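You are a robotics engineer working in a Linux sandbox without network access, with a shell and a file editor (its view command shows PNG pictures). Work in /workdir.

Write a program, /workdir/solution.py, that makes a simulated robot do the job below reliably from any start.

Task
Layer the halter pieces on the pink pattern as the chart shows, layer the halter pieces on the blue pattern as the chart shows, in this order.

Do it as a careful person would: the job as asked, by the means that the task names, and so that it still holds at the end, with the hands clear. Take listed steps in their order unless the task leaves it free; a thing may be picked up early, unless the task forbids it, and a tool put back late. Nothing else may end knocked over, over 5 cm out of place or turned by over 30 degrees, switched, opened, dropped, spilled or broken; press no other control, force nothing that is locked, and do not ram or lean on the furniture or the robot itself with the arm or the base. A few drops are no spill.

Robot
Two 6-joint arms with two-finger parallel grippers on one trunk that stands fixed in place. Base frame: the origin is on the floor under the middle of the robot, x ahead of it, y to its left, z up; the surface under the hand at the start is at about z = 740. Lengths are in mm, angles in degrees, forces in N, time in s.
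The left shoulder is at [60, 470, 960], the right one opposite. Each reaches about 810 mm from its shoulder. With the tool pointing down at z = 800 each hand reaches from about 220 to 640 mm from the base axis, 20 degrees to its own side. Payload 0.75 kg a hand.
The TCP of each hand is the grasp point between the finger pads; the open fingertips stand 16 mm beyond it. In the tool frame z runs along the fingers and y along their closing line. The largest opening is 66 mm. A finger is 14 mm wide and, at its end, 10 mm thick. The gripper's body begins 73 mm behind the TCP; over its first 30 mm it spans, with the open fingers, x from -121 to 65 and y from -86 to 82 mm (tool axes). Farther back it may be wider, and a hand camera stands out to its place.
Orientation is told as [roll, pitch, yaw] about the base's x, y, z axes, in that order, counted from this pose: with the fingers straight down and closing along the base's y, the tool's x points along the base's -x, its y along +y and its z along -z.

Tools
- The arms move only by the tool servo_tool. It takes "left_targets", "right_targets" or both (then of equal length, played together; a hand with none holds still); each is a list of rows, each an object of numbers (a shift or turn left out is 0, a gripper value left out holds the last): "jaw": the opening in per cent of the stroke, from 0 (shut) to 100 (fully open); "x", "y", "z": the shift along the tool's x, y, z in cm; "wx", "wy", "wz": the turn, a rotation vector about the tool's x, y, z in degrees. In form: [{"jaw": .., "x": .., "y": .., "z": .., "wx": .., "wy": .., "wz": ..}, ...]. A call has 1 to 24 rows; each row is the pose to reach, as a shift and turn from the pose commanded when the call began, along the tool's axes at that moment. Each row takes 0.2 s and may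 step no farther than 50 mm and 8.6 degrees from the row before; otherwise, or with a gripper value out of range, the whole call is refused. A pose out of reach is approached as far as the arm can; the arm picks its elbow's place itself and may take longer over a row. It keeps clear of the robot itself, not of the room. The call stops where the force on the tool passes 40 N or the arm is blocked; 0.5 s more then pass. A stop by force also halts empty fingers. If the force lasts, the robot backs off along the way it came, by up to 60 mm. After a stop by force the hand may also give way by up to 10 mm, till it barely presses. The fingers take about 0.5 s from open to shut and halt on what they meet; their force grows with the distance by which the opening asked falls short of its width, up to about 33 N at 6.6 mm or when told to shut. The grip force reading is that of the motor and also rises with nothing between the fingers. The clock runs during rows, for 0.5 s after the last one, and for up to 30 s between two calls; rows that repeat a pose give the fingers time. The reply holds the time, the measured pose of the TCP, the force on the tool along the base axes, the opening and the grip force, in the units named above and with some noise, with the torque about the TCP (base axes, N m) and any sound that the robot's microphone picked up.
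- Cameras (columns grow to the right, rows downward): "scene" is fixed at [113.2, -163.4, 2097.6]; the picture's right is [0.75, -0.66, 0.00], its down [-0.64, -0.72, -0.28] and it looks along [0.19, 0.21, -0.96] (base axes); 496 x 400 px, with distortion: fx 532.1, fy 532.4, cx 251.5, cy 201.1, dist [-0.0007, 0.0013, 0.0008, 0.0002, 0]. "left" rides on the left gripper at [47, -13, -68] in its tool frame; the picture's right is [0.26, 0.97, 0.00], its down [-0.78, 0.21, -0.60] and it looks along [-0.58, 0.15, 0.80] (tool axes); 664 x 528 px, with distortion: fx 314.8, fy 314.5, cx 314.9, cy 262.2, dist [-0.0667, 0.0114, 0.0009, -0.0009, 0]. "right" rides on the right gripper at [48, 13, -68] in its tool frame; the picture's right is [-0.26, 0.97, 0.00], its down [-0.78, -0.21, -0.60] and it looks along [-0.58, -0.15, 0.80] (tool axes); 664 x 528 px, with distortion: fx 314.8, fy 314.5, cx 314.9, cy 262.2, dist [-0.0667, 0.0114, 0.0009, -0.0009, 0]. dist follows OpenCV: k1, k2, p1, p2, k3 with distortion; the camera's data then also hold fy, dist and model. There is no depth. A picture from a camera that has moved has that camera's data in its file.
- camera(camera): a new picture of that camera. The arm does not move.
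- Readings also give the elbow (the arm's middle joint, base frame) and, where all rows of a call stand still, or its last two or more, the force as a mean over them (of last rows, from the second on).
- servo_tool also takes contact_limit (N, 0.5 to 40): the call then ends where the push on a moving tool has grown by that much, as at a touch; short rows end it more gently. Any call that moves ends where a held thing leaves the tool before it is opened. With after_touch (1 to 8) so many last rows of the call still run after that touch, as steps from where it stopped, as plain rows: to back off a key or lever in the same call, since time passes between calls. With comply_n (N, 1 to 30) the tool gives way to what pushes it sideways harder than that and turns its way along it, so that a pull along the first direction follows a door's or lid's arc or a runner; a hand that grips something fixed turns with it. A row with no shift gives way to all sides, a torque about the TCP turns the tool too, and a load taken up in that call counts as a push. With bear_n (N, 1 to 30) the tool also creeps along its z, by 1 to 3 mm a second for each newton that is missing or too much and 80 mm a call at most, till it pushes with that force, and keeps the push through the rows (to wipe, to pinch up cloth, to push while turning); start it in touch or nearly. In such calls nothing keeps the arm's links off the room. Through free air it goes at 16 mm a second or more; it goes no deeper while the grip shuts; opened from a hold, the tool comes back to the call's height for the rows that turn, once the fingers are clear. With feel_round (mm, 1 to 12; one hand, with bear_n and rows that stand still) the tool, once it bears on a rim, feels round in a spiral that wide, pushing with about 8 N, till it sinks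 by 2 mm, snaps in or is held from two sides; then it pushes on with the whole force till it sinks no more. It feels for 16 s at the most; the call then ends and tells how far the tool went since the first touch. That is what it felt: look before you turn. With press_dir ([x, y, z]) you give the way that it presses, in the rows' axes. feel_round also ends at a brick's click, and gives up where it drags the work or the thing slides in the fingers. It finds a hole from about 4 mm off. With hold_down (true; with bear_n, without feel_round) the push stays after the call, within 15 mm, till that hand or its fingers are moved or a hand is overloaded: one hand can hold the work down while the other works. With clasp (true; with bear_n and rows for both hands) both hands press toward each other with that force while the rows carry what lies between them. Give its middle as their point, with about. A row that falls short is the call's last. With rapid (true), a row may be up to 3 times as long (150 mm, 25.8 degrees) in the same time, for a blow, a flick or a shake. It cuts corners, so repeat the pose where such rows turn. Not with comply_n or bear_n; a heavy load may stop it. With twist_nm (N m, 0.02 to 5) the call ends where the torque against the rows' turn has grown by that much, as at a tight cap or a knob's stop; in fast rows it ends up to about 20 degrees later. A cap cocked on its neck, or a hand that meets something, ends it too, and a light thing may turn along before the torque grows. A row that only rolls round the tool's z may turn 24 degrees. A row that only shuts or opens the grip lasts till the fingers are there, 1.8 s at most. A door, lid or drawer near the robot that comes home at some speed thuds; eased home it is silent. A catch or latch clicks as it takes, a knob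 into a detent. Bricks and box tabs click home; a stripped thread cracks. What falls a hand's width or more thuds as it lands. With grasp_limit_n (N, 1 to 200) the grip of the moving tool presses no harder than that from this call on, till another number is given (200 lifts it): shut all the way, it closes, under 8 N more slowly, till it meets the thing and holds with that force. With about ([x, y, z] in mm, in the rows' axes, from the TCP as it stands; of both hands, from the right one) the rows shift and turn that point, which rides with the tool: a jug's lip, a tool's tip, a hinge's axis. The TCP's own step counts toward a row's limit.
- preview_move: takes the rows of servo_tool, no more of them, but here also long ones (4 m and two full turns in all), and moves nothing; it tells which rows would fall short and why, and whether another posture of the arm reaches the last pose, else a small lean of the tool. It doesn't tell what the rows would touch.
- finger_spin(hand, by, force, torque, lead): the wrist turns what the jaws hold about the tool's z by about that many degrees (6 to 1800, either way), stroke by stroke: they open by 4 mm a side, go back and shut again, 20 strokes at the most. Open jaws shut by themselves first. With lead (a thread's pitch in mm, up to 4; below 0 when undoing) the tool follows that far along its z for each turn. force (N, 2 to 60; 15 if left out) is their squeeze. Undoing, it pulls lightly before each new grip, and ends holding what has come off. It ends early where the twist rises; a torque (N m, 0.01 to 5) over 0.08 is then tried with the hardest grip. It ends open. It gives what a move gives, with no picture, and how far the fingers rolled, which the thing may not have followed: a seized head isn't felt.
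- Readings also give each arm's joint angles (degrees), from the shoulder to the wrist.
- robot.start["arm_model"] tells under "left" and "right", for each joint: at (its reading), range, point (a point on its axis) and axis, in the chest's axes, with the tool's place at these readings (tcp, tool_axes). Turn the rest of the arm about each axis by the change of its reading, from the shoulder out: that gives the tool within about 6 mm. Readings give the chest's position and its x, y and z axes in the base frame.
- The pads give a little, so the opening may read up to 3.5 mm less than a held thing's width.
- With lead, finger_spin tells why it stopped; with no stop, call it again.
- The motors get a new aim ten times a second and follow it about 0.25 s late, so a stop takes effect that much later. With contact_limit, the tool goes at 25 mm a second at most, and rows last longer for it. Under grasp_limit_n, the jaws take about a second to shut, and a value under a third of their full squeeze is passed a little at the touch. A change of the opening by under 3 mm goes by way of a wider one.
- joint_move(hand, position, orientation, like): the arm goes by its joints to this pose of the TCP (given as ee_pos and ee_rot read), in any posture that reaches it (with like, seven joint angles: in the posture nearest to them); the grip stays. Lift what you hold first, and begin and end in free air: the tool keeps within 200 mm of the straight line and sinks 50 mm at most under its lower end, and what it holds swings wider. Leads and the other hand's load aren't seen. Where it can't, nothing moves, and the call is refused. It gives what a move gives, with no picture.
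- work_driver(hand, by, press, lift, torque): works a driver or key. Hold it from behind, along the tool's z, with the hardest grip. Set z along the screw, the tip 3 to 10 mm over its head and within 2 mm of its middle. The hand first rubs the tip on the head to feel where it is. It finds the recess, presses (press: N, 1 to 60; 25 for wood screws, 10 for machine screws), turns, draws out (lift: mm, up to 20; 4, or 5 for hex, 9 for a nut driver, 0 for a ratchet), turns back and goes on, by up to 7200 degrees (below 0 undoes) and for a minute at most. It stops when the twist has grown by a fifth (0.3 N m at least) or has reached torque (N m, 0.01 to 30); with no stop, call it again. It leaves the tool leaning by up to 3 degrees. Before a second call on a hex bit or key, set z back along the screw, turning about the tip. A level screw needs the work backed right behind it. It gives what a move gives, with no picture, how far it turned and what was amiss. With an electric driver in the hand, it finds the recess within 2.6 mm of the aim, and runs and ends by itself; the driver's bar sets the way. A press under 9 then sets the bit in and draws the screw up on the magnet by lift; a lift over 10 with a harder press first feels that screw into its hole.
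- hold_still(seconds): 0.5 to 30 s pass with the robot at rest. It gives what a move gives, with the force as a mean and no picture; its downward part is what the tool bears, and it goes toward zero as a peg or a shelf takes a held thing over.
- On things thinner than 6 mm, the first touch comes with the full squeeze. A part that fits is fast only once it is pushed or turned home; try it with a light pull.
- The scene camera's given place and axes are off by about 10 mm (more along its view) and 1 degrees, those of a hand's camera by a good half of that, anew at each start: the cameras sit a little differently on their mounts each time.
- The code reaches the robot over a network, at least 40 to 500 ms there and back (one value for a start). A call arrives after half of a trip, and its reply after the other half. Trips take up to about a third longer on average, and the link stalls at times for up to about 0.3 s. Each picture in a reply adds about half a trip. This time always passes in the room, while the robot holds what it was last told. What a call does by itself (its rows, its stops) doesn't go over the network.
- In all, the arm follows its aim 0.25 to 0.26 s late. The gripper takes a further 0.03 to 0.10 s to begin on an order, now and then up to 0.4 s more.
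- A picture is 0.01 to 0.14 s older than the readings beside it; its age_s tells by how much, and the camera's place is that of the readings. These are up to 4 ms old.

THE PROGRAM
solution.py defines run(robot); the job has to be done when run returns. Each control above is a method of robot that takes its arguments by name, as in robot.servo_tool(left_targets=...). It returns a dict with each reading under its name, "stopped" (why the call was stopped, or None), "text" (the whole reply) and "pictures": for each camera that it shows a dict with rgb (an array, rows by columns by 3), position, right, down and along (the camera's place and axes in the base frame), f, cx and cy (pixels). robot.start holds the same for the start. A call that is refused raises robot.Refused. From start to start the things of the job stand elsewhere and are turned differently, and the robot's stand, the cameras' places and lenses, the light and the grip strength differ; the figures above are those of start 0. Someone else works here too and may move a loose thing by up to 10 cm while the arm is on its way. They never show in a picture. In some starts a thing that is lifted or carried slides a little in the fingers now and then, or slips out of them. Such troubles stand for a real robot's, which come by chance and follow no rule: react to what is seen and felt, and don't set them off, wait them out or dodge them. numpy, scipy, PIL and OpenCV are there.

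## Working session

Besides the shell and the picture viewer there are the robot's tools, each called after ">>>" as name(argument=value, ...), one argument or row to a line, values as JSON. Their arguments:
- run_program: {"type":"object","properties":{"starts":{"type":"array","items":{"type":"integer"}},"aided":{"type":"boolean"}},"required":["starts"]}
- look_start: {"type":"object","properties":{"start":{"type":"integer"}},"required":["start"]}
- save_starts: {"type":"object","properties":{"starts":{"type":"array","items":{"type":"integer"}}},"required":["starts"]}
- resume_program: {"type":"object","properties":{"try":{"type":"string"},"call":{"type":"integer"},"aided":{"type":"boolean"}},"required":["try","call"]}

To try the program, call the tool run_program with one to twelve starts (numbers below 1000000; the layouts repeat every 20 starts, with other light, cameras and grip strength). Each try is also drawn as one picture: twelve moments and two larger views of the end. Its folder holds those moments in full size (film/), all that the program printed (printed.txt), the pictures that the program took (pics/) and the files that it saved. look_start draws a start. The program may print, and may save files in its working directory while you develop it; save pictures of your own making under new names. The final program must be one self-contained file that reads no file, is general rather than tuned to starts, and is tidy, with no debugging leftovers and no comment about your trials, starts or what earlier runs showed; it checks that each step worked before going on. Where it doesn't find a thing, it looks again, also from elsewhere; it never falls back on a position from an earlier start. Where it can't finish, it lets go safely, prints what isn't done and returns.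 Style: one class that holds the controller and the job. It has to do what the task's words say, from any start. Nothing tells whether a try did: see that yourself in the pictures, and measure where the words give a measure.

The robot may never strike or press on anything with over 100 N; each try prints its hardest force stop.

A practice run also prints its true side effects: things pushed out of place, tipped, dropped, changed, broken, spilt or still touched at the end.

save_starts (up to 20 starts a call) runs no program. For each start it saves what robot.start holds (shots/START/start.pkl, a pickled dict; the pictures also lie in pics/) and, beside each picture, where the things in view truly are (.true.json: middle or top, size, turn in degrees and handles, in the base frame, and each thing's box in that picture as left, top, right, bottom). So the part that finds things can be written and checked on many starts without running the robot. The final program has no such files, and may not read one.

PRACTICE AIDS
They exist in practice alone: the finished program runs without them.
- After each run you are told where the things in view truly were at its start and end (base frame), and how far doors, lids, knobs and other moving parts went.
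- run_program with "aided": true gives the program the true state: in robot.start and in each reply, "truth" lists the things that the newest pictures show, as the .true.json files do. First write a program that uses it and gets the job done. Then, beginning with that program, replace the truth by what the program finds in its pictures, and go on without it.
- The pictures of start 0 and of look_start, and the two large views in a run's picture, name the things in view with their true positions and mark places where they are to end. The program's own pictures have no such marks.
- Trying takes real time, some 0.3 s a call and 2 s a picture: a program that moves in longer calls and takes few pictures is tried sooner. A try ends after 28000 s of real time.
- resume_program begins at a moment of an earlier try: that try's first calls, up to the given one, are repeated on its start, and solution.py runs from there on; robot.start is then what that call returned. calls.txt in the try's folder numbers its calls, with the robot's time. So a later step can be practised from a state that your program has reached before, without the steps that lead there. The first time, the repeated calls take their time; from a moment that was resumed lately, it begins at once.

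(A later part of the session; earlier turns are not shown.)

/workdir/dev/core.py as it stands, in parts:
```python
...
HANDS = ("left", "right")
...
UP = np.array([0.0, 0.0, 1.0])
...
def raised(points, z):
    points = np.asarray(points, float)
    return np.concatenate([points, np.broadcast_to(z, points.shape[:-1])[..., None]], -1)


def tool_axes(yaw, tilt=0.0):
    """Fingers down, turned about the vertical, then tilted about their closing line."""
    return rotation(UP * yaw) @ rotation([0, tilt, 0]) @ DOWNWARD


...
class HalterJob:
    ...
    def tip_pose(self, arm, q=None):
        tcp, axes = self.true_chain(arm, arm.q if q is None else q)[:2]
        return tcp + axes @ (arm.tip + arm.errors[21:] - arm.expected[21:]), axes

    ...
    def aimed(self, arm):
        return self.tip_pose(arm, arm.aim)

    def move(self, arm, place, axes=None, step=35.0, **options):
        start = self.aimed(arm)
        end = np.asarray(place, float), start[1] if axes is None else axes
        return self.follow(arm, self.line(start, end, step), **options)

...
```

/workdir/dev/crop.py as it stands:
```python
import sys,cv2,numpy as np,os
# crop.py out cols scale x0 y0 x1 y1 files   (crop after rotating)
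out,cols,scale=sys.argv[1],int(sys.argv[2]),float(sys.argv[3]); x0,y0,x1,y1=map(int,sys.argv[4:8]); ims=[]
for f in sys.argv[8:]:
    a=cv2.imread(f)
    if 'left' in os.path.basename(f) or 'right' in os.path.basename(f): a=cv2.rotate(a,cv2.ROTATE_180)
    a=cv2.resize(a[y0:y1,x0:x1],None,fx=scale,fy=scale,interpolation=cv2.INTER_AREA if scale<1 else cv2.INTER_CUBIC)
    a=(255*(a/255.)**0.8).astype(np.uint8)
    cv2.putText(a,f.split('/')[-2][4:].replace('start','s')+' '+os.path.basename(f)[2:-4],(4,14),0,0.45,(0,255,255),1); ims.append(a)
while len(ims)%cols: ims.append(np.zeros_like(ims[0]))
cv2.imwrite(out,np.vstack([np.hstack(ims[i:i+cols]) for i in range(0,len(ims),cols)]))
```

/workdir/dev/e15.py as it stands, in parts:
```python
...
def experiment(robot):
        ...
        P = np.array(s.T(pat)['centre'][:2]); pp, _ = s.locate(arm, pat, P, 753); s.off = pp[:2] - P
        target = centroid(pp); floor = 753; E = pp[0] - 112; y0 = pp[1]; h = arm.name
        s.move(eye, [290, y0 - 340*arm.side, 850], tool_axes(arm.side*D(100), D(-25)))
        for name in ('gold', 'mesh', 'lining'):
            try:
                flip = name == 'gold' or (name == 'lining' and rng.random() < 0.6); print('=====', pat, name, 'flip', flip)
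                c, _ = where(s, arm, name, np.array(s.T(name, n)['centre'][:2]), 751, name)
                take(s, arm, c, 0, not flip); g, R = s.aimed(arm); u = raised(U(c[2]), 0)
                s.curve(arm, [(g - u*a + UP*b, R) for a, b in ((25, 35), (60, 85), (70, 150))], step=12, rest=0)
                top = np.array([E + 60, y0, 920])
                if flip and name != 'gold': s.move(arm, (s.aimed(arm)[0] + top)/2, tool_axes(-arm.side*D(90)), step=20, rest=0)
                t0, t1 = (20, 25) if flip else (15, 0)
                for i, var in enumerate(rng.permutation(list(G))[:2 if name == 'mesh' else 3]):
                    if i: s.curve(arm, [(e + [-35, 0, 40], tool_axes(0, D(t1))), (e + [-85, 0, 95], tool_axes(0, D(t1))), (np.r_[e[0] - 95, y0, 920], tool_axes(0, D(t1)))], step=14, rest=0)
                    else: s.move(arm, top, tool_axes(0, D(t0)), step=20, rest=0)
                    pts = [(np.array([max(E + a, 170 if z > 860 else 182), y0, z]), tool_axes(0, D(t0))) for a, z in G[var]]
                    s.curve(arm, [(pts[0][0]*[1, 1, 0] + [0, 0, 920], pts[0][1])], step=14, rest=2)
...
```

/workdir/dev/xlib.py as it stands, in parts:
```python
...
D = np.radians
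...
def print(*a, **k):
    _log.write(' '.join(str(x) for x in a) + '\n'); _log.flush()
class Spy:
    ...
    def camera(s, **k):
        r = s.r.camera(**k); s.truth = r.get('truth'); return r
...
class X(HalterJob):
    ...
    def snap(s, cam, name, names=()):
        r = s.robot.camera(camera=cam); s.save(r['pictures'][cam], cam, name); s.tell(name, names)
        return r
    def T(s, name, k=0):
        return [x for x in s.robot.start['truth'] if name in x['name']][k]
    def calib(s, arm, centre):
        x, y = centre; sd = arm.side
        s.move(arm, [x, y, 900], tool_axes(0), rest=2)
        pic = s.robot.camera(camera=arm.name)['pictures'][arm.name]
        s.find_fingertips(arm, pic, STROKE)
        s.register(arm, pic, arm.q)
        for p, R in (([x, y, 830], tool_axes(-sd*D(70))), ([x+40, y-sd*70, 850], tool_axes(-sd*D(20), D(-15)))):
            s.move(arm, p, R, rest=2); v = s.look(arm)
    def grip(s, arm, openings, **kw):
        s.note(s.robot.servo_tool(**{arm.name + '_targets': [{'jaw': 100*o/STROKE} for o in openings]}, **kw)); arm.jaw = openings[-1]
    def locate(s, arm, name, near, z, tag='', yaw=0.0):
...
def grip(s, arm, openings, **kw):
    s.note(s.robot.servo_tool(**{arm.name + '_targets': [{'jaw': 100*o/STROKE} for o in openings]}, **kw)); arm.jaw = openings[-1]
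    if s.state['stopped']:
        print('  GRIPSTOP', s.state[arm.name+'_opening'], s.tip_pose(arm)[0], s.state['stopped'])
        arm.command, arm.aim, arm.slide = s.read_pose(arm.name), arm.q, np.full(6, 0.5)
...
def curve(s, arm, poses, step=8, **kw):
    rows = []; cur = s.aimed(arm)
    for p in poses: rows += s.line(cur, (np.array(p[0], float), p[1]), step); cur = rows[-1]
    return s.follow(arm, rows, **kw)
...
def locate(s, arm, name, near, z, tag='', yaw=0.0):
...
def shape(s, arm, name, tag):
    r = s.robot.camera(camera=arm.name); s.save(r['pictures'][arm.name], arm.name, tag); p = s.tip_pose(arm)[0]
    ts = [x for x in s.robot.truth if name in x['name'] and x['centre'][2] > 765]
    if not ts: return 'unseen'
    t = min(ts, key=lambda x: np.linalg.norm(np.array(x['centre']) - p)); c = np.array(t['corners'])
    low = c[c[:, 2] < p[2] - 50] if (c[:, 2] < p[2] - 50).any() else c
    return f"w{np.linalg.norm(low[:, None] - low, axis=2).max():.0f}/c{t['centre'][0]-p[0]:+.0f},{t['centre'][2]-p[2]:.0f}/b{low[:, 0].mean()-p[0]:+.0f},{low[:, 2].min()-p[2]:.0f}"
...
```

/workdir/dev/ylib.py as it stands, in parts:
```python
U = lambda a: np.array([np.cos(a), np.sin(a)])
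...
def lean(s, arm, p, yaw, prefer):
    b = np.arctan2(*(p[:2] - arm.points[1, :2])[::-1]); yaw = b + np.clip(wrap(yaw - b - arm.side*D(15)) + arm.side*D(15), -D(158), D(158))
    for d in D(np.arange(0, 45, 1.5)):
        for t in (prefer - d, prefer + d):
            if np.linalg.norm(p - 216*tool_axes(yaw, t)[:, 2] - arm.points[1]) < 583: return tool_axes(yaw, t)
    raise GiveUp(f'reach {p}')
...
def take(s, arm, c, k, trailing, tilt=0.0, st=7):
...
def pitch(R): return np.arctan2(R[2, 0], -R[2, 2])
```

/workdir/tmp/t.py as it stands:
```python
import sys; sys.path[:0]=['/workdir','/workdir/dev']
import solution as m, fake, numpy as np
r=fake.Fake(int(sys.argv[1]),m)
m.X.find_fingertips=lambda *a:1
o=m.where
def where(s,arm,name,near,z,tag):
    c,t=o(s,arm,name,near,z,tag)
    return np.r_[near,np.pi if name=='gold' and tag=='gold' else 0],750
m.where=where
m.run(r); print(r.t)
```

```bash
cd /workdir; python - <<'E'
t=open('dev/e15.py').read()
t=t.replace("s.curve(arm, [(g - u*a + UP*b, R) for a, b in ((25, 35), (60, 85), (70, 150))], step=12, rest=0)",
"yw = np.arctan2(-R[0, 1], R[1, 1]); s.curve(arm, [(p, lean(s, arm, p, yw, 0)) for p in (g - u*a + UP*b for a, b in ((20, 35), (40, 85), (45 if u[0] < 0 else 70, 150)))], step=12, rest=0)")
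open('dev/e15.py','w').write(t)
E
cat dev/core.py dev/xlib.py dev/ylib.py dev/e15.py > solution.py; cd tmp/w; python ../t.py 4; grep -E "Give|Error" log.txt | cut -c1-150; python ../t.py 15; grep -E "Give|Error" log.txt | cut -c1-150
```

```text
487.19999999998896
418.59999999999116
    raise GiveUp(f'reach {p}')
solution.GiveUp: reach [572.3  88.  900. ]
```

>>> run_program(
  starts=[3,4,5,6,8,15],
  aided=true,
)

```text
start 3: the program ran to its end; ended at 510 s after 276 calls; force stops 3, the hardest at 40 N; side effects: none; picture: runs/019_start3/film.png
truly, at the start (base frame, mm): gold piece middle [330.0, 316.0, 750.0]; gold piece middle [505.0, -30.0, 750.0]; mesh piece middle [471.0, 143.0, 750.0]; mesh piece middle [294.0, -376.0, 750.0]; lining piece middle [295.0, -30.0, 750.0]; lining piece middle [470.0, -203.0, 750.0]; triangle cup middle [476.0, 316.0, 763.0]; triangle cup middle [476.0, -376.0, 763.0]; pink pattern middle [312.0, 143.0, 751.0], turned -90.0 degrees; blue pattern middle [312.0, -203.0, 751.0], turned -90.0 degrees; green work board middle [400.0, -30.0, 744.0], turned -90.0 degrees; black thumb nut middle [715.0, -230.0, 1175.0], turned -90.0 degrees; black thumb nut middle [715.0, -290.0, 1175.0], turned -90.0 degrees
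truly, at the end (base frame, mm): gold piece middle [332.0, 158.0, 753.0]; gold piece middle [378.0, -227.0, 760.0]; mesh piece middle [298.0, 142.0, 755.0]; mesh piece middle [348.0, -202.0, 766.0]; lining piece middle [301.0, 139.0, 757.0]; lining piece middle [322.0, -182.0, 766.0]; triangle cup middle [476.0, 316.0, 763.0]; triangle cup middle [476.0, -376.0, 763.0]; pink pattern middle [312.0, 143.0, 751.0], turned -90.0 degrees; blue pattern middle [312.0, -203.0, 751.0], turned -90.0 degrees; green work board middle [400.0, -30.0, 744.0], turned -90.0 degrees; chart middle [716.0, -222.0, 873.0], turned -88.0 degrees

start 4: the program ran to its end; ended at 546 s after 285 calls; force stops 4, the hardest at 40 N; side effects: none; picture: runs/019_start4/film.png
truly, at the start (base frame, mm): gold piece middle [330.0, 316.0, 750.0]; gold piece middle [505.0, -30.0, 750.0]; mesh piece middle [471.0, 143.0, 750.0]; mesh piece middle [294.0, -376.0, 750.0]; lining piece middle [295.0, -30.0, 750.0]; lining piece middle [470.0, -203.0, 750.0]; triangle cup middle [476.0, 316.0, 763.0]; triangle cup middle [476.0, -376.0, 763.0]; pink pattern middle [312.0, 143.0, 751.0], turned -90.0 degrees; blue pattern middle [312.0, -203.0, 751.0], turned -90.0 degrees; green work board middle [400.0, -30.0, 744.0], turned -90.0 degrees; black thumb nut middle [715.0, -230.0, 1175.0], turned -90.0 degrees
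truly, at the end (base frame, mm): gold piece middle [345.0, 132.0, 753.0]; gold piece middle [366.0, -204.0, 752.0]; mesh piece middle [302.0, 143.0, 759.0]; mesh piece middle [353.0, -191.0, 758.0]; lining piece middle [318.0, 146.0, 768.0]; lining piece middle [326.0, -218.0, 762.0]; triangle cup middle [476.0, 316.0, 763.0]; triangle cup middle [476.0, -376.0, 763.0]; pink pattern middle [312.0, 143.0, 751.0], turned -90.0 degrees; blue pattern middle [312.0, -203.0, 751.0], turned -90.0 degrees; green work board middle [400.0, -30.0, 744.0], turned -90.0 degrees

start 5: the program ran to its end; ended at 485 s after 276 calls; force stops 3, the hardest at 40 N; side effects: none; picture: runs/019_start5/film.png
truly, at the start (base frame, mm): gold piece middle [329.0, 316.0, 750.0]; gold piece middle [505.0, -30.0, 750.0]; mesh piece middle [471.0, 143.0, 750.0]; mesh piece middle [295.0, -376.0, 750.0]; lining piece middle [295.0, -30.0, 750.0]; lining piece middle [471.0, -203.0, 750.0]; triangle cup middle [476.0, 316.0, 763.0]; triangle cup middle [476.0, -376.0, 763.0]; pink pattern middle [312.0, 143.0, 751.0], turned -90.0 degrees; blue pattern middle [312.0, -203.0, 751.0], turned -90.0 degrees; green work board middle [400.0, -30.0, 744.0], turned -90.0 degrees; black thumb nut middle [715.0, -230.0, 1175.0], turned -90.0 degrees
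truly, at the end (base frame, mm): gold piece middle [336.0, 147.0, 753.0]; gold piece middle [350.0, -223.0, 758.0]; mesh piece middle [297.0, 141.0, 755.0]; mesh piece middle [301.0, -191.0, 757.0]; lining piece middle [332.0, 135.0, 756.0]; lining piece middle [355.0, -173.0, 757.0]; triangle cup middle [476.0, 316.0, 763.0]; triangle cup middle [476.0, -376.0, 763.0]; pink pattern middle [312.0, 143.0, 751.0], turned -90.0 degrees; blue pattern middle [312.0, -203.0, 751.0], turned -90.0 degrees; green work board middle [400.0, -30.0, 744.0], turned -90.0 degrees

start 6: the program ran to its end; ended at 518 s after 277 calls; force stops 1, the hardest at 40 N; side effects: none; picture: runs/019_start6/film.png
truly, at the start (base frame, mm): gold piece middle [330.0, 316.0, 750.0]; gold piece middle [505.0, -30.0, 750.0]; mesh piece middle [471.0, 143.0, 750.0]; mesh piece middle [294.0, -376.0, 750.0]; lining piece middle [295.0, -30.0, 750.0]; lining piece middle [470.0, -203.0, 750.0]; triangle cup middle [476.0, 316.0, 763.0]; triangle cup middle [476.0, -376.0, 763.0]; pink pattern middle [312.0, 143.0, 751.0], turned -90.0 degrees; blue pattern middle [312.0, -203.0, 751.0], turned -90.0 degrees; green work board middle [400.0, -30.0, 744.0], turned -90.0 degrees
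truly, at the end (base frame, mm): gold piece middle [332.0, 146.0, 753.0]; gold piece middle [390.0, -188.0, 760.0]; mesh piece middle [300.0, 138.0, 755.0]; mesh piece middle [369.0, -205.0, 764.0]; lining piece middle [297.0, 138.0, 758.0]; lining piece middle [323.0, -198.0, 762.0]; triangle cup middle [476.0, 316.0, 763.0]; triangle cup middle [476.0, -376.0, 763.0]; pink pattern middle [312.0, 143.0, 751.0], turned -90.0 degrees; blue pattern middle [312.0, -203.0, 751.0], turned -90.0 degrees; green work board middle [400.0, -30.0, 744.0], turned -90.0 degrees; chart middle [738.0, -247.0, 873.0], turned -88.0 degrees

start 8: the program ran to its end; ended at 488 s after 275 calls; force stops 4, the hardest at 40 N; side effects: none; picture: runs/019_start8/film.png
truly, at the start (base frame, mm): gold piece middle [329.0, 316.0, 750.0]; gold piece middle [505.0, -30.0, 750.0]; mesh piece middle [471.0, 143.0, 750.0]; mesh piece middle [295.0, -376.0, 750.0]; lining piece middle [295.0, -30.0, 750.0]; lining piece middle [471.0, -203.0, 750.0]; triangle cup middle [476.0, 316.0, 763.0]; triangle cup middle [476.0, -376.0, 763.0]; pink pattern middle [312.0, 143.0, 751.0], turned -90.0 degrees; blue pattern middle [312.0, -203.0, 751.0], turned -90.0 degrees; green work board middle [400.0, -30.0, 744.0], turned -90.0 degrees; empty bobbin middle [715.0, 150.0, 1175.0], turned -90.0 degrees; brass thumb nut middle [715.0, 205.0, 1175.0], turned -90.0 degrees; black thumb nut middle [715.0, -230.0, 1175.0], turned -90.0 degrees; tension spring middle [715.0, 260.0, 1177.0], turned -90.0 degrees; black thumb nut middle [715.0, -290.0, 1175.0], turned -90.0 degrees
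truly, at the end (base frame, mm): gold piece middle [332.0, 165.0, 755.0]; gold piece middle [365.0, -227.0, 762.0]; mesh piece middle [301.0, 142.0, 756.0]; mesh piece middle [373.0, -196.0, 767.0]; lining piece middle [318.0, 139.0, 759.0]; lining piece middle [322.0, -212.0, 764.0]; triangle cup middle [476.0, 316.0, 763.0]; triangle cup middle [476.0, -376.0, 763.0]; pink pattern middle [312.0, 143.0, 751.0], turned -90.0 degrees; blue pattern middle [312.0, -203.0, 751.0], turned -90.0 degrees; green work board middle [400.0, -30.0, 744.0], turned -90.0 degrees

start 15: the program ran to its end; ended at 420 s after 232 calls; force stops 2, the hardest at 40 N; side effects: none; picture: runs/019_start15/film.png
truly, at the start (base frame, mm): gold piece middle [380.0, 416.0, 750.0]; gold piece middle [555.0, 70.0, 750.0]; mesh piece middle [521.0, 243.0, 750.0]; mesh piece middle [344.0, -276.0, 750.0]; lining piece middle [345.0, 70.0, 750.0]; lining piece middle [521.0, -103.0, 750.0]; triangle cup middle [526.0, 416.0, 763.0]; triangle cup middle [526.0, -276.0, 763.0]; pink pattern middle [362.0, 243.0, 751.0], turned -90.0 degrees; blue pattern middle [362.0, -103.0, 751.0], turned -90.0 degrees; green work board middle [450.0, 70.0, 744.0], turned -90.0 degrees; black thumb nut middle [765.0, -130.0, 1175.0], turned -90.0 degrees
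truly, at the end (base frame, mm): gold piece middle [386.0, 250.0, 753.0]; gold piece middle [556.0, 70.0, 750.0]; mesh piece middle [343.0, 242.0, 755.0]; mesh piece middle [345.0, -106.0, 754.0]; lining piece middle [431.0, 181.0, 754.0]; lining piece middle [416.0, -120.0, 769.0]; triangle cup middle [526.0, 416.0, 763.0]; triangle cup middle [526.0, -276.0, 763.0]; pink pattern middle [362.0, 243.0, 751.0], turned -90.0 degrees; blue pattern middle [362.0, -103.0, 751.0], turned -90.0 degrees; skirt on a hanger middle [598.0, -675.0, 1092.0], turned -178.0 degrees; green work board middle [450.0, 70.0, 744.0], turned -90.0 degrees
```

```bash
cd /workdir; for s in 3 4 5 6 8 15; do echo s$s; grep -h -E "LAY|RESULT|Give" runs/019_start$s/log.txt | sed 's/hand.*//; s/LAY [a-z]* [01]//; s/RESULT/ =>/' | awk '{printf "%s|", $0} /=>/{print ""}' | tr -s ' '; done; python dev/crop.py tmp/a.png 4 0.6 0 100 664 528 runs/019_start3/x_*{gold,mesh,lining}[abcd]_right.png runs/019_start3/x_*gold[abcd]_left.png
```

```text
s3
 A w 145 mid [37.5 9.5] dx 1 z 6 | B w 144 mid [36. 10.] dx 2 z 6 | C w 144 mid [36.5 20. ] dx 15 z 6 | => gold 1 [37.3 15.2] ang -6.3 fit 67/117 top 758.0|
 A w 146 mid [ 1. -1.] dx -2 z 5 | C w 145 mid [ 2. -0.5] dx 2 z 5 | => mesh 0 [ 3.2 -0.9] ang -0.2 fit 83/111 top 760.0|
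 C w 104 mid [ 0.5 -25. ] dx -23 z 9 | B w 145 mid [5. 4.5] dx 6 z 6 | A w 145 mid [ 9. -3.5] dx 6 z 6 | => lining 0 [ 6.3 -3. ] ang -0.4 fit 83/120 top 763.0|
 A w 87 mid [39. -6.5] dx -16 z 13 | C w 90 mid [ 40.5 -11. ] dx -21 z 12 | B w 73 mid [32. 4.5] dx 2 z 13 | => gold 1 [41.2 -2. ] ang 122.8 fit 42/120 top 797.0|
 A w 145 mid [12.5 -1.5] dx 5 z 4 | B w 144 mid [ 9. -1.] dx 8 z 5 | => mesh 0 [ 8. -0.9] ang -0.5 fit 72/102 top 777.0|
 A w 93 mid [27.5 32.5] dx 29 z 7 | C w 101 mid [29.5 26.5] dx 19 z 12 | B w 95 mid [29. 27.5] dx 24 z 11 | => lining 1 [27. 21.] ang -28.1 fit 39/119 top 798.0|
s4
 A w 143 mid [44. 4.5] dx 26 z 6 | B w 145 mid [39.5 8.5] dx 5 z 6 | C w 144 mid [ 50.5 -13. ] dx -7 z 7 | => gold 1 [49.7 -9.5] ang -124.0 fit 46/120 top 757.0|
 B w 140 mid [8.5 5. ] dx -25 z 2 | C w 146 mid [-4.5 2. ] dx 3 z 2 | => mesh 0 [-4.2 1.5] ang -0.9 fit 71/96 top 761.0|
 C w 144 mid [31. 4.] dx 12 z 13 | B w 119 mid [21.5 16.5] dx 17 z 16 | A w 68 mid [22.5 6. ] dx 23 z 19 | => lining 0 [22.5 2.3] ang 16.9 fit 35/120 top 790.0|
 C w 62 mid [73. 14.] dx 2 z 15 | A w 143 mid [66.5 1.5] dx 17 z 7 | B w 143 mid [72. 5.5] dx 22 z 6 | => gold 1 [70. 1.2] ang -133.8 fit 48/116 top 757.0|
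 C w 146 mid [24.5 2. ] dx 3 z 11 | B w 143 mid [35.5 18.5] dx 11 z 12 | => mesh 0 [26.6 10.2] ang -10.7 fit 65/120 top 782.0|
 A w 143 mid [ 37.5 -18.5] dx -17 z 5 | C w 85 mid [ 25.5 -11.5] dx -7 z 8 | B w 84 mid [ 25.5 -14. ] dx -9 z 9 | => lining 1 [ 30.7 -14.3] ang -14.6 fit 36/120 top 800.0|
s5
 A w 144 mid [42. 2.] dx 0 z 6 | C w 143 mid [41. 14.5] dx 14 z 5 | B w 144 mid [40.5 4. ] dx -1 z 6 | => gold 1 [40.7 5.3] ang 0.2 fit 51/120 top 756.0|
 A w 145 mid [ 3.5 -4.5] dx 3 z 5 | C w 145 mid [ 5. -2.5] dx 8 z 5 | => mesh 0 [ 2.1 -2. ] ang 0.4 fit 72/94 top 770.0|
 A w 105 mid [ 41.5 -21.5] dx 3 z 9 | C w 92 mid [ 45. -36.] dx 10 z 13 | B w 144 mid [ 37.5 -10. ] dx -5 z 5 | => lining 1 [37.4 -8.7] ang 2.2 fit 50/120 top 760.0|
 A w 139 mid [ 62. -25.5] dx -22 z 6 | B w 143 mid [50. 19.5] dx 22 z 6 | C w 83 mid [ 98.5 -20.5] dx 49 z 9 | => gold 1 [ 51.5 -16.8] ang -99.3 fit 40/120 top 785.0|
 B w 145 mid [9.5 2.5] dx 11 z 6 | C w 134 mid [15.5 19. ] dx -11 z 9 | => mesh 0 [ 4.7 11.1] ang -10.7 fit 29/94 top 770.0|
 B w 143 mid [37.5 22.5] dx 21 z 7 | A w 142 mid [39. 20.] dx 18 z 7 | C w 107 mid [59.5 38.5] dx -15 z 12 | => lining 1 [58. 31.6] ang 120.3 fit 57/115 top 774.0|
s6
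 B w 144 mid [37.5 5. ] dx 3 z 6 | A w 144 mid [38. 4.] dx 4 z 5 | C w 145 mid [37. 3.5] dx 2 z 6 | => gold 1 [37.1 3.3] ang -0.5 fit 61/118 top 755.0|
 B w 145 mid [3.5 0.5] dx 3 z 5 | A w 144 mid [ 6. -8.] dx -10 z 6 | => mesh 0 [ 5.9 -4.8] ang 3.7 fit 88/105 top 760.0|
 B w 145 mid [ 4.5 -9.5] dx -13 z 4 | A w 145 mid [ 5. -7.5] dx -10 z 4 | C w 143 mid [ 9. -4.5] dx -16 z 4 | => lining 0 [ 4.5 -4.7] ang 3.8 fit 74/101 top 771.0|
 B w 89 mid [97. 27.5] dx -58 z 9 | C w 60 mid [45. 9.] dx 26 z 14 | A w 59 mid [34. 0.5] dx 0 z 10 | => gold 1 [39.7 -2.9] ang 121.0 fit 40/119 top 778.0|
 A w 143 mid [3.5 1. ] dx -9 z 5 | C w 144 mid [3.5 0.5] dx -1 z 5 | => mesh 0 [6.6 1.9] ang 0.9 fit 70/101 top 772.0|
 C w 144 mid [ 34.5 -13.5] dx -11 z 9 | A w 143 mid [32.5 16. ] dx 17 z 7 | B w 143 mid [31.5 6. ] dx 5 z 7 | => lining 1 [27.8 5.3] ang -119.7 fit 52/119 top 783.0|
s8
 C w 110 mid [ 37. -25.] dx -28 z 10 | B w 89 mid [34. 2.5] dx -12 z 7 | A w 92 mid [32. 29.] dx 2 z 8 | => gold 1 [36.1 23. ] ang 124.7 fit 46/120 top 768.0|
 A w 145 mid [ 3.5 -1.5] dx 3 z 7 | C w 145 mid [ 6. -2.5] dx -2 z 7 | => mesh 0 [ 6.1 -0.7] ang 2.5 fit 56/99 top 773.0|
 B w 144 mid [7. 4.] dx -2 z 6 | C w 145 mid [25.5 0.5] dx -1 z 13 | A w 142 mid [25.5 -3. ] dx -3 z 14 | => lining 0 [22.5 -4.2] ang -2.6 fit 48/119 top 768.0|
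 A w 108 mid [ 57. -20.5] dx 12 z 12 | B w 114 mid [ 47.5 -35.5] dx -31 z 11 | C w 101 mid [ 43.5 -18. ] dx -17 z 10 | => gold 1 [ 42.5 -13. ] ang -1.5 fit 36/120 top 791.0|
 A w 143 mid [10.5 13. ] dx 19 z 11 | B w 142 mid [ 9. 11.5] dx 20 z 10 | => mesh 0 [-0.1 9.4] ang 107.5 fit 47/84 top 788.0|
 C w 65 mid [60.5 -7.5] dx 57 z 24 | A w 78 mid [24. -9.] dx 8 z 14 | B w 113 mid [29. 7.5] dx 20 z 12 | => lining 1 [29.7 -9.4] ang -3.2 fit 61/120 top 799.0|
s15
 B w 144 mid [41. 9.] dx 8 z 6 | C w 72 mid [115.5 -21. ] dx 23 z 22 | A w 143 mid [41.5 10.5] dx 11 z 6 | => gold 1 [41.8 7.5] ang -4.4 fit 59/120 top 757.0|
 C w 145 mid [-4.5 -1.5] dx -1 z 2 | => mesh 0 [-1.8 -1.3] ang 0.6 fit 86/96 top 759.0|
 A w 143 mid [ 46. -24.5] dx -14 z 8 | B w 145 mid [ 37.5 -10.5] dx -7 z 5 | C w 91 mid [ 90.5 -46.5] dx 79 z 18 | => lining 1 [ 86. -62.6] ang -135.2 fit 37/100 top 771.0|
 raise GiveUp(f'reach {p}')|<run_path>.GiveUp: reach [572.3 88. 900. ]| A w 144 mid [ 2. -3.] dx 2 z 2 | B w 145 mid [ 2. -4.5] dx 2 z 1 | => mesh 0 [ 0.9 -2.7] ang 1.8 fit 88/99 top 760.0|
 A w 91 mid [118.5 -6.5] dx 35 z 14 | C w 79 mid [121. 1.5] dx -6 z 15 | B w 80 mid [102.5 -10. ] dx 23 z 15 | => lining 1 [ 71. -16.3] ang -33.7 fit 42/116 top 792.0|
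```

View /workdir/tmp/a.png

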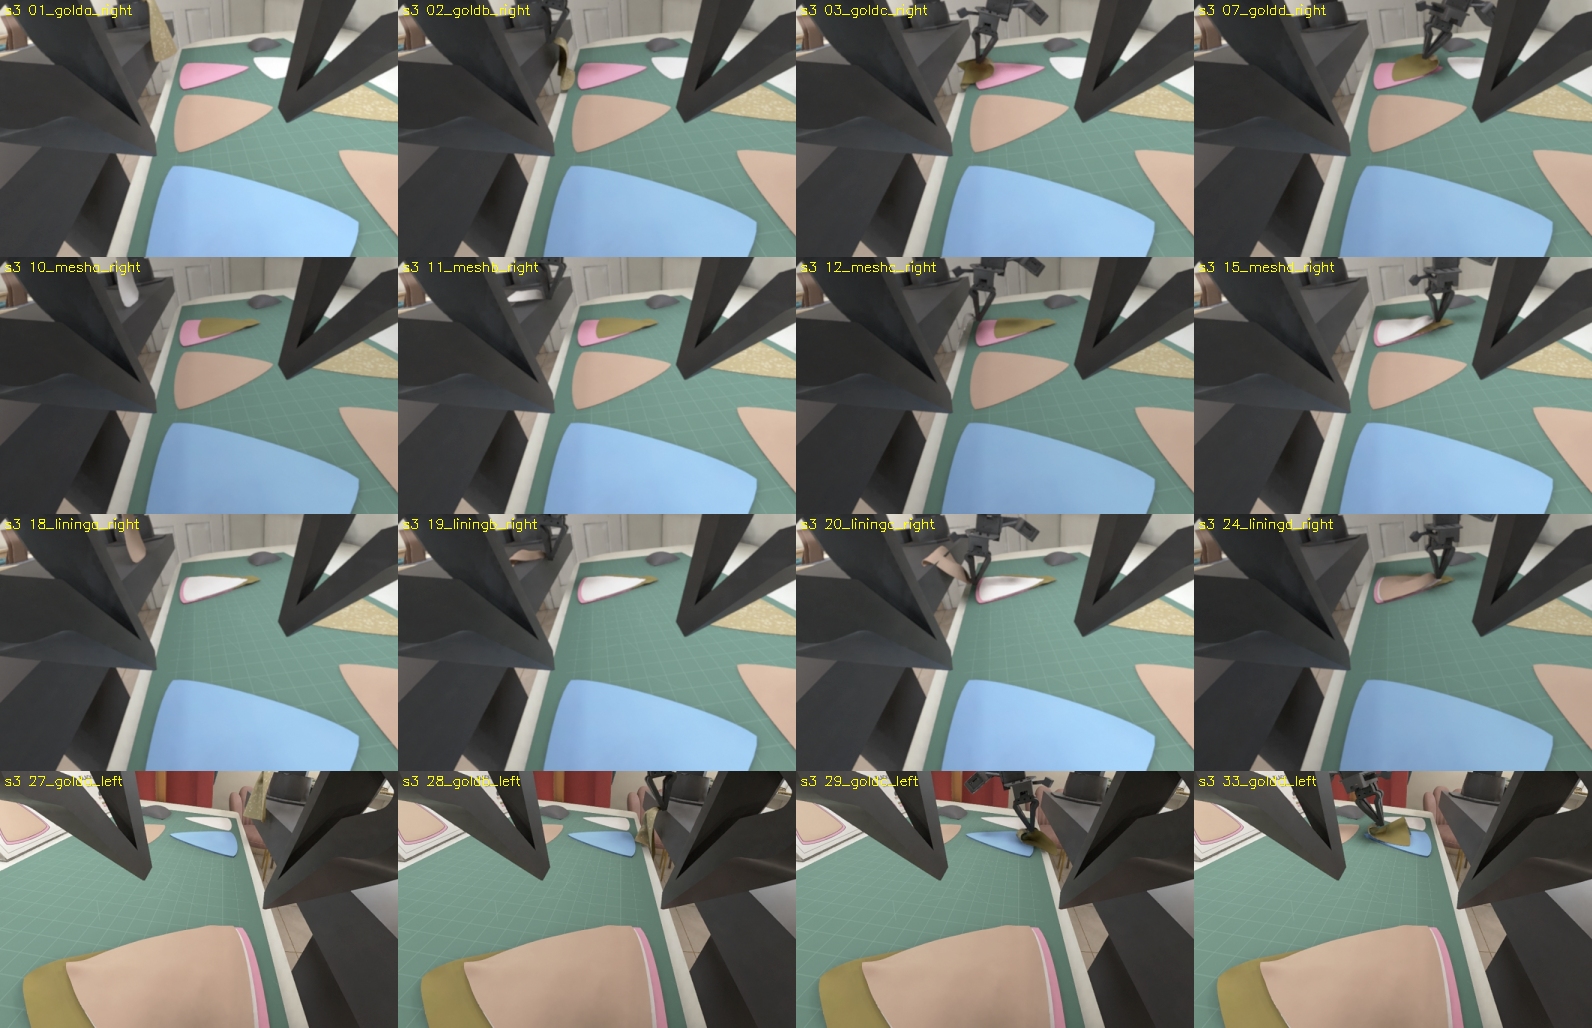

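```bash
cd /workdir; python dev/crop.py tmp/a.png 8 0.9 150 60 370 300 runs/019_start{3,4,6,8}/x_*lining[abcd]_right.png runs/019_start{4,6}/x_*mesh[abcd]_right.png runs/019_start{4,6,8,15}/x_*gold[abcd]_right.png; python dev/crop.py tmp/b.png 6 0.5 80 150 600 528 runs/019_start{3,4,6,8}/x_*lining?end_left.png runs/019_start{3,4,8}/x_*gold?end_left.png runs/019_start{3,5,6}/x_*liningdone_left.png; python - <<'E'
import cv2,numpy as np
a,b=cv2.imread('/workdir/tmp/a.png'),cv2.imread('/workdir/tmp/b.png'); w=max(a.shape[1],b.shape[1])
p=lambda i:np.pad(i,((0,0),(0,w-i.shape[1]),(0,0)))
cv2.imwrite('/workdir/tmp/a.png',np.vstack([p(a),p(b)]))
E
```

```text
(no output)
```

View /workdir/tmp/a.png

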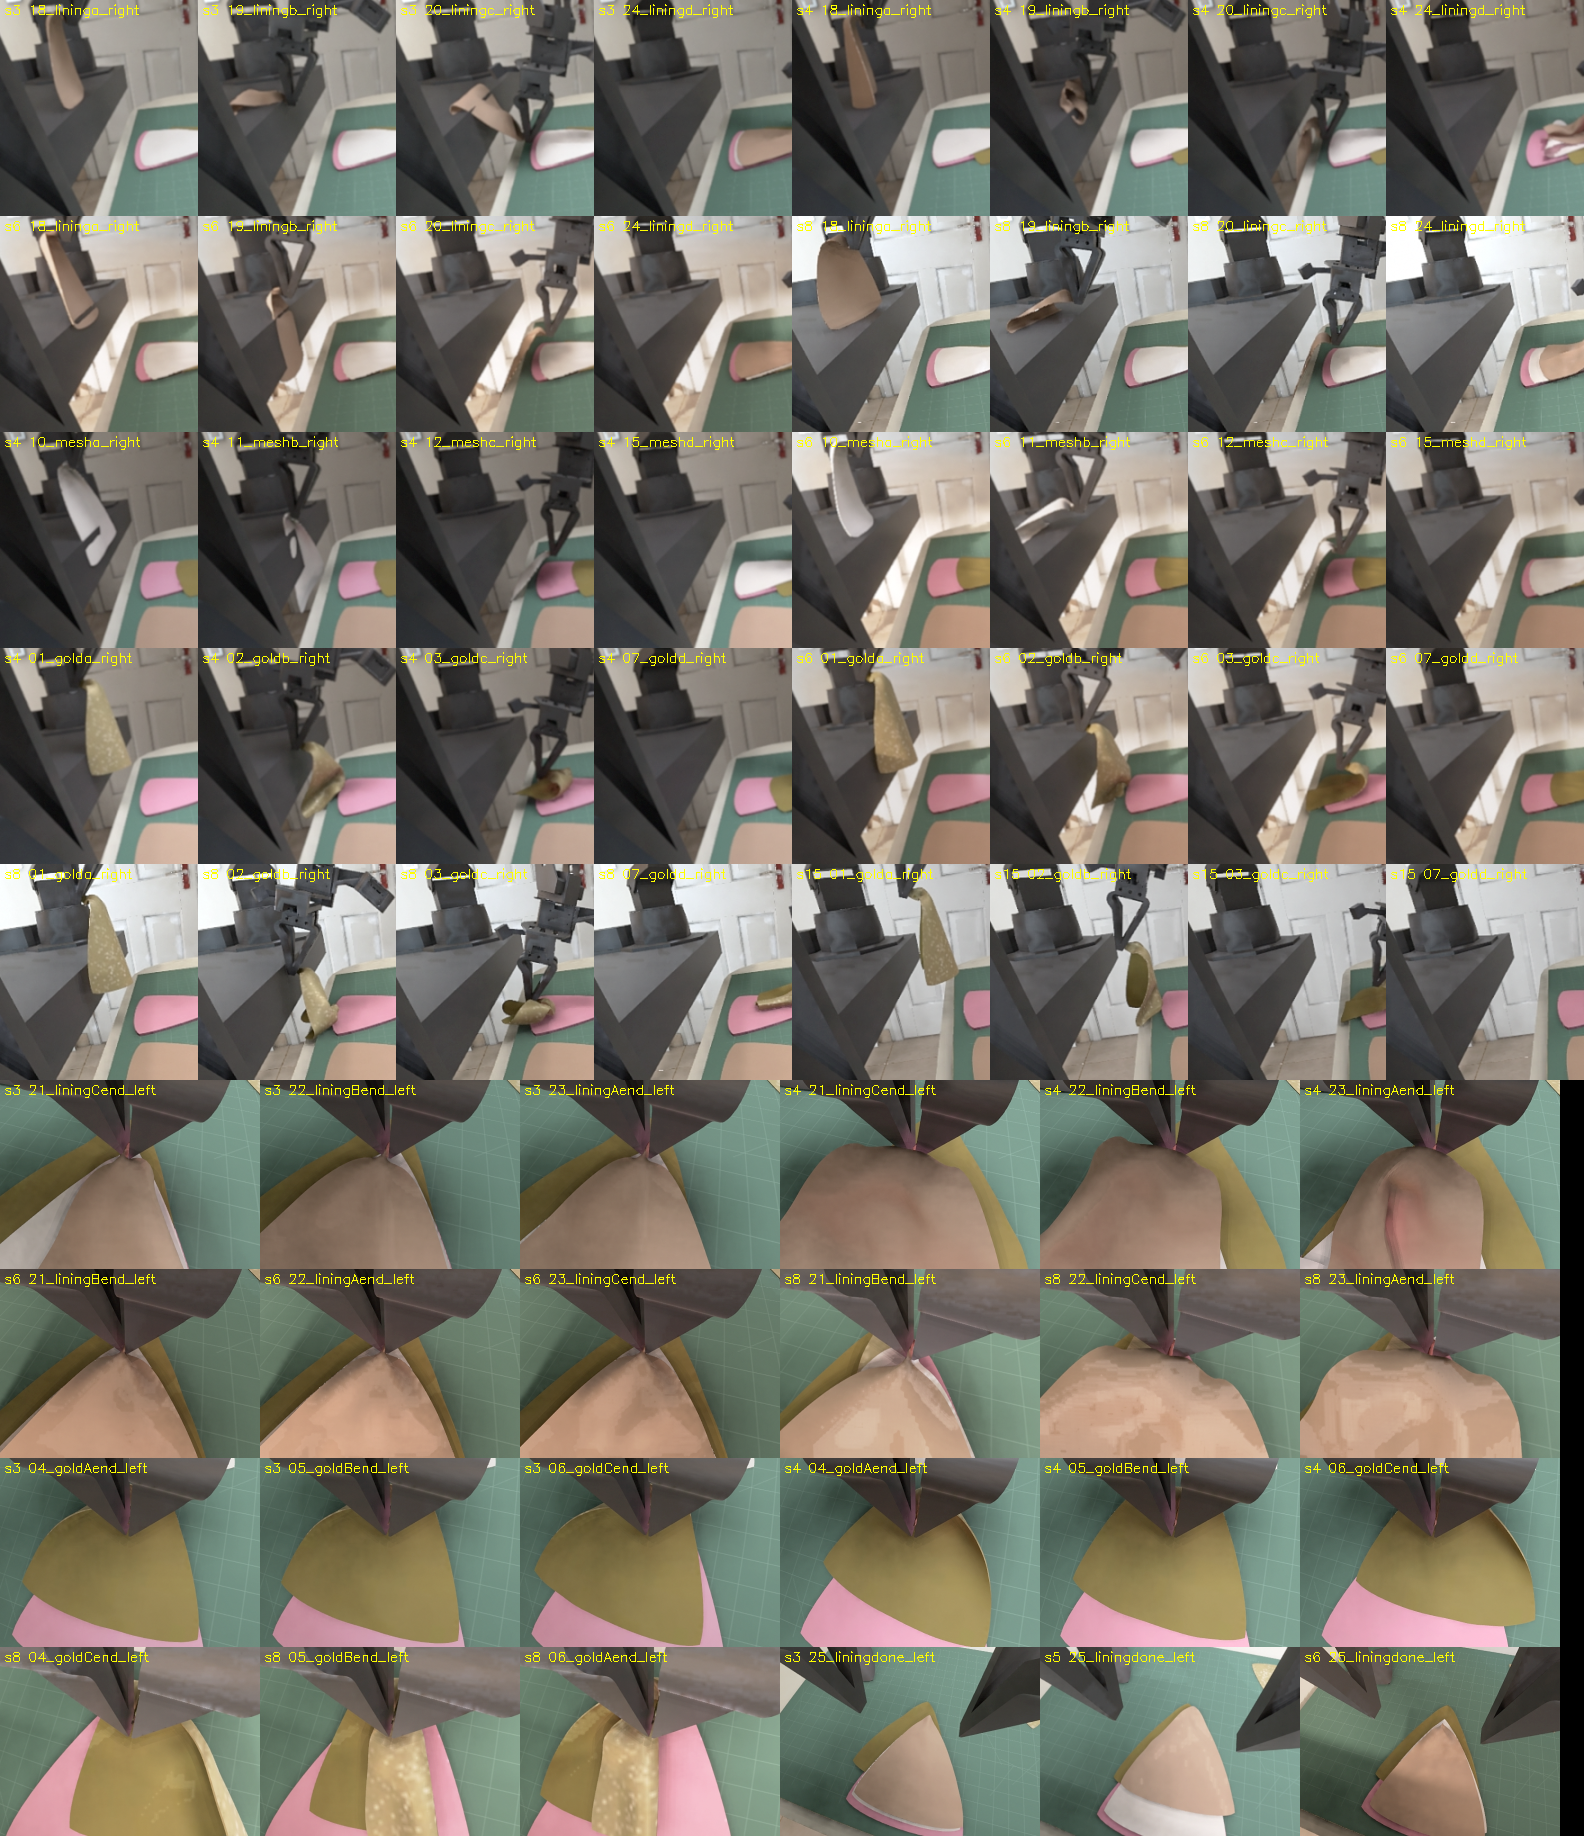

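```bash
cd /workdir; cat >> dev/ylib.py <<'E'
def width(s, arm, name):
    s.robot.camera(camera=arm.name); p, R = s.tip_pose(arm)
    ts = [x for x in s.robot.truth if name in x['name'] and x['centre'][2] > 757]
    if not ts: return '--'
    t = min(ts, key=lambda x: np.linalg.norm(np.array(x['centre']) - p)); c = np.array(t['corners']); s.last = t
    return int(np.ptp(c @ R[:, 1]))
def fit_tilt(s, arm, p, yaw, t):
    return lean(s, arm, np.asarray(p, float), yaw, t)
E
cat > dev/e16.py <<'E'
def experiment(robot):
    import traceback
    s = X(Spy(robot)); rng = np.random.default_rng(int(robot.start['pictures']['left']['rgb'].sum()))
    for n, pat in enumerate(('pink', 'blue')):
        P = np.array(s.T(pat)['centre'][:2]); s.calib(s.arms[HANDS[n]], P + [60, 60*(1 - 2*n)]); s.move(s.arms[HANDS[n]], [330, 400*(1 - 2*n), 930], tool_axes(0))
    for arm, eye, pat, n in ((s.arms['left'], s.arms['right'], 'pink', 0), (s.arms['right'], s.arms['left'], 'blue', 1)):
        P = np.array(s.T(pat)['centre'][:2]); pp, _ = s.locate(arm, pat, P, 753); s.off = pp[:2] - P
        y0 = pp[1]; h = arm.name
        s.move(eye, [300, y0 - 330*arm.side, 880], tool_axes(arm.side*D(103), D(-40)))
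        for name in ('gold', 'lining'):
            try:
                t0 = rng.choice([0, -30]); N = rng.choice([45, 70])
                c, _ = where(s, arm, name, np.array(s.T(name, n)['centre'][:2]), 751, name)
                if name == 'gold' and n == 1: t0 = 0
                take(s, arm, c, 0, True, D(t0)); g, R = s.aimed(arm); u = raised(U(c[2]), 0); t0 = np.degrees(pitch(R))
                yw = np.arctan2(-R[0, 1], R[1, 1]); yw = -arm.side*abs(yw) if name == 'gold' else yw
                s.curve(arm, [(p, lean(s, arm, p, yw, D(t0 + N*f))) for p, f in ((g - u*a + UP*b, f) for a, b, f in ((12, 20, .35), (35, 45, .8), (65, 80, 1), (75, 140, 1)))], step=10, rest=2)
                got = np.degrees(pitch(s.aimed(arm)[1])) - t0; out = f'HANG {name}{n} t0 {t0:.0f} N {got:.0f} o {s.state[h+"_opening"]} w {width(s, arm, name)}'
                top = np.array([300, y0, 915.]); N = min(N, 55 - t0)
                if name == 'gold': p = (s.aimed(arm)[0] + top)/2; s.move(arm, p, lean(s, arm, p, yw/2, D(t0 + N)), step=20, rest=0)
                s.move(arm, top, lean(s, arm, top, 0, D(t0 + N)), step=20, rest=3); out += f' carried {width(s, arm, name)} |'; s.snap(eye.name, name + 'a')
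                t = s.last; out += f" c {t['centre'][0] - top[0]:.0f},{t['centre'][2] - top[2]:.0f} low {min(q[2] for q in t['corners']) - top[2]:.0f} |"
                for k in (45, 30, 15, 0, 45):
                    s.move(arm, top, lean(s, arm, top, 0, D(t0 + k)), rest=3); out += f' {k}:{width(s, arm, name)}'
                s.snap(eye.name, name + 'b'); R = tool_axes(0, D(t0 + 30 if t0 < -10 else rng.choice([0, 30]))); out += f' | slab N {np.degrees(pitch(R)) - t0:.0f}'
                s.move(arm, [225, y0, 905], R, step=14, rest=0)
                for x, z in ((200, 878), (165, 878), (130, 878), (100, 878), (165, 878), (205, 878), (205, 878)):
                    s.move(arm, [x, y0, z], R, step=10, rest=2); out += f' {x}:{width(s, arm, name)}'
                    if x in (100, 165): s.snap(eye.name, f'{name}s{x}')
                print(out)
                s.curve(arm, [([205, y0, 835], R), ([235, y0, 795], R), ([290, y0, 778], tool_axes(0, D(t0 + 10))), ([pp[0] + 68, y0, 762], tool_axes(0, D(t0)))], step=9, rest=1)
                s.snap(eye.name, name + 'd'); s.grip(arm, [45]); s.move(arm, [pp[0] + 74, y0, 810], step=12, rest=0)
                c, tz = where(s, arm, name, pp[:2], 755, name + 'done'); print('RESULT', s.fit)
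            except Exception:
                print(traceback.format_exc()[-200:]); s.grip(arm, [50]); arm.aim = arm.q; s.move(arm, s.aimed(arm)[0] + [-20 if s.aimed(arm)[0][0] > 300 else 20, 0, 40])
        s.move(arm, s.aimed(arm)[0]*[1, 1, 0] + [0, 0, 900], rest=0); s.move(arm, [330, 400*arm.side, 930], tool_axes(0))
        s.move(eye, [330, 400*eye.side, 930], tool_axes(0))
E
cat dev/core.py dev/xlib.py dev/ylib.py dev/e16.py > solution.py; cd tmp/w; sed -i 's/^m.run/m.X.last={"centre":[0,0,0],"corners":[[0,0,0]]}\nm.run/' ../t.py; python ../t.py 4; grep -v land log.txt | cut -c1-220; python ../t.py 15;  grep -E "Give|Error" log.txt | cut -c1-150
```

```text
338.79999999999427
  pattern [312. 143.] 0.0 0 76 true [312. 143.]
PINCH 0 [-7. -0.] z 750.0 stops 0 1.5 tilt 0
HANG gold0 t0 -0 N 45 o 1.5 w -- carried -- | c -300,-915 low -915 | 45:-- 30:-- 15:-- 0:-- 45:-- | slab N 30 200:-- 165:-- 130:-- 100:-- 165:-- 205:-- 205:--
RESULT fit 0/120 top 750.0
PINCH 0 [-7.  0.] z 749.6 stops 0 1.5 tilt 6
HANG lining0 t0 -6 N 7 o 1.5 w -- carried -- | c -300,-915 low -915 | 45:-- 30:-- 15:-- 0:-- 45:-- | slab N 6 200:-- 165:-- 130:-- 100:-- 165:-- 205:-- 205:--
RESULT fit 0/47 top 750.0
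  pattern [ 312. -203.] 0.0 0 77 true [ 312. -203.]
PINCH 0 [-7.  0.] z 750.0 stops 0 1.5 tilt 0
HANG gold1 t0 -0 N 70 o 1.5 w -- carried -- | c -300,-915 low -915 | 45:-- 30:-- 15:-- 0:-- 45:-- | slab N 0 200:-- 165:-- 130:-- 100:-- 165:-- 205:-- 205:--
RESULT fit 0/120 top 750.0
PINCH 0 [-7.  0.] z 748.1 stops 0 1.5 tilt 29
HANG lining1 t0 -30 N 50 o 1.5 w -- carried -- | c -300,-915 low -915 | 45:-- 30:-- 15:-- 0:-- 45:-- | slab N 30 200:-- 165:-- 130:-- 100:-- 165:-- 205:-- 205:--
RESULT fit 0/120 top 750.0
223.99999999999778
    raise GiveUp(f"the {arm.name} hand cannot reach {np.round(place)}")
solution.GiveUp: the left hand cannot reach [297. 416. 766.]
    raise GiveUp(f'reach {p}')
solution.GiveUp: reach [572.3  88.  900. ]
```

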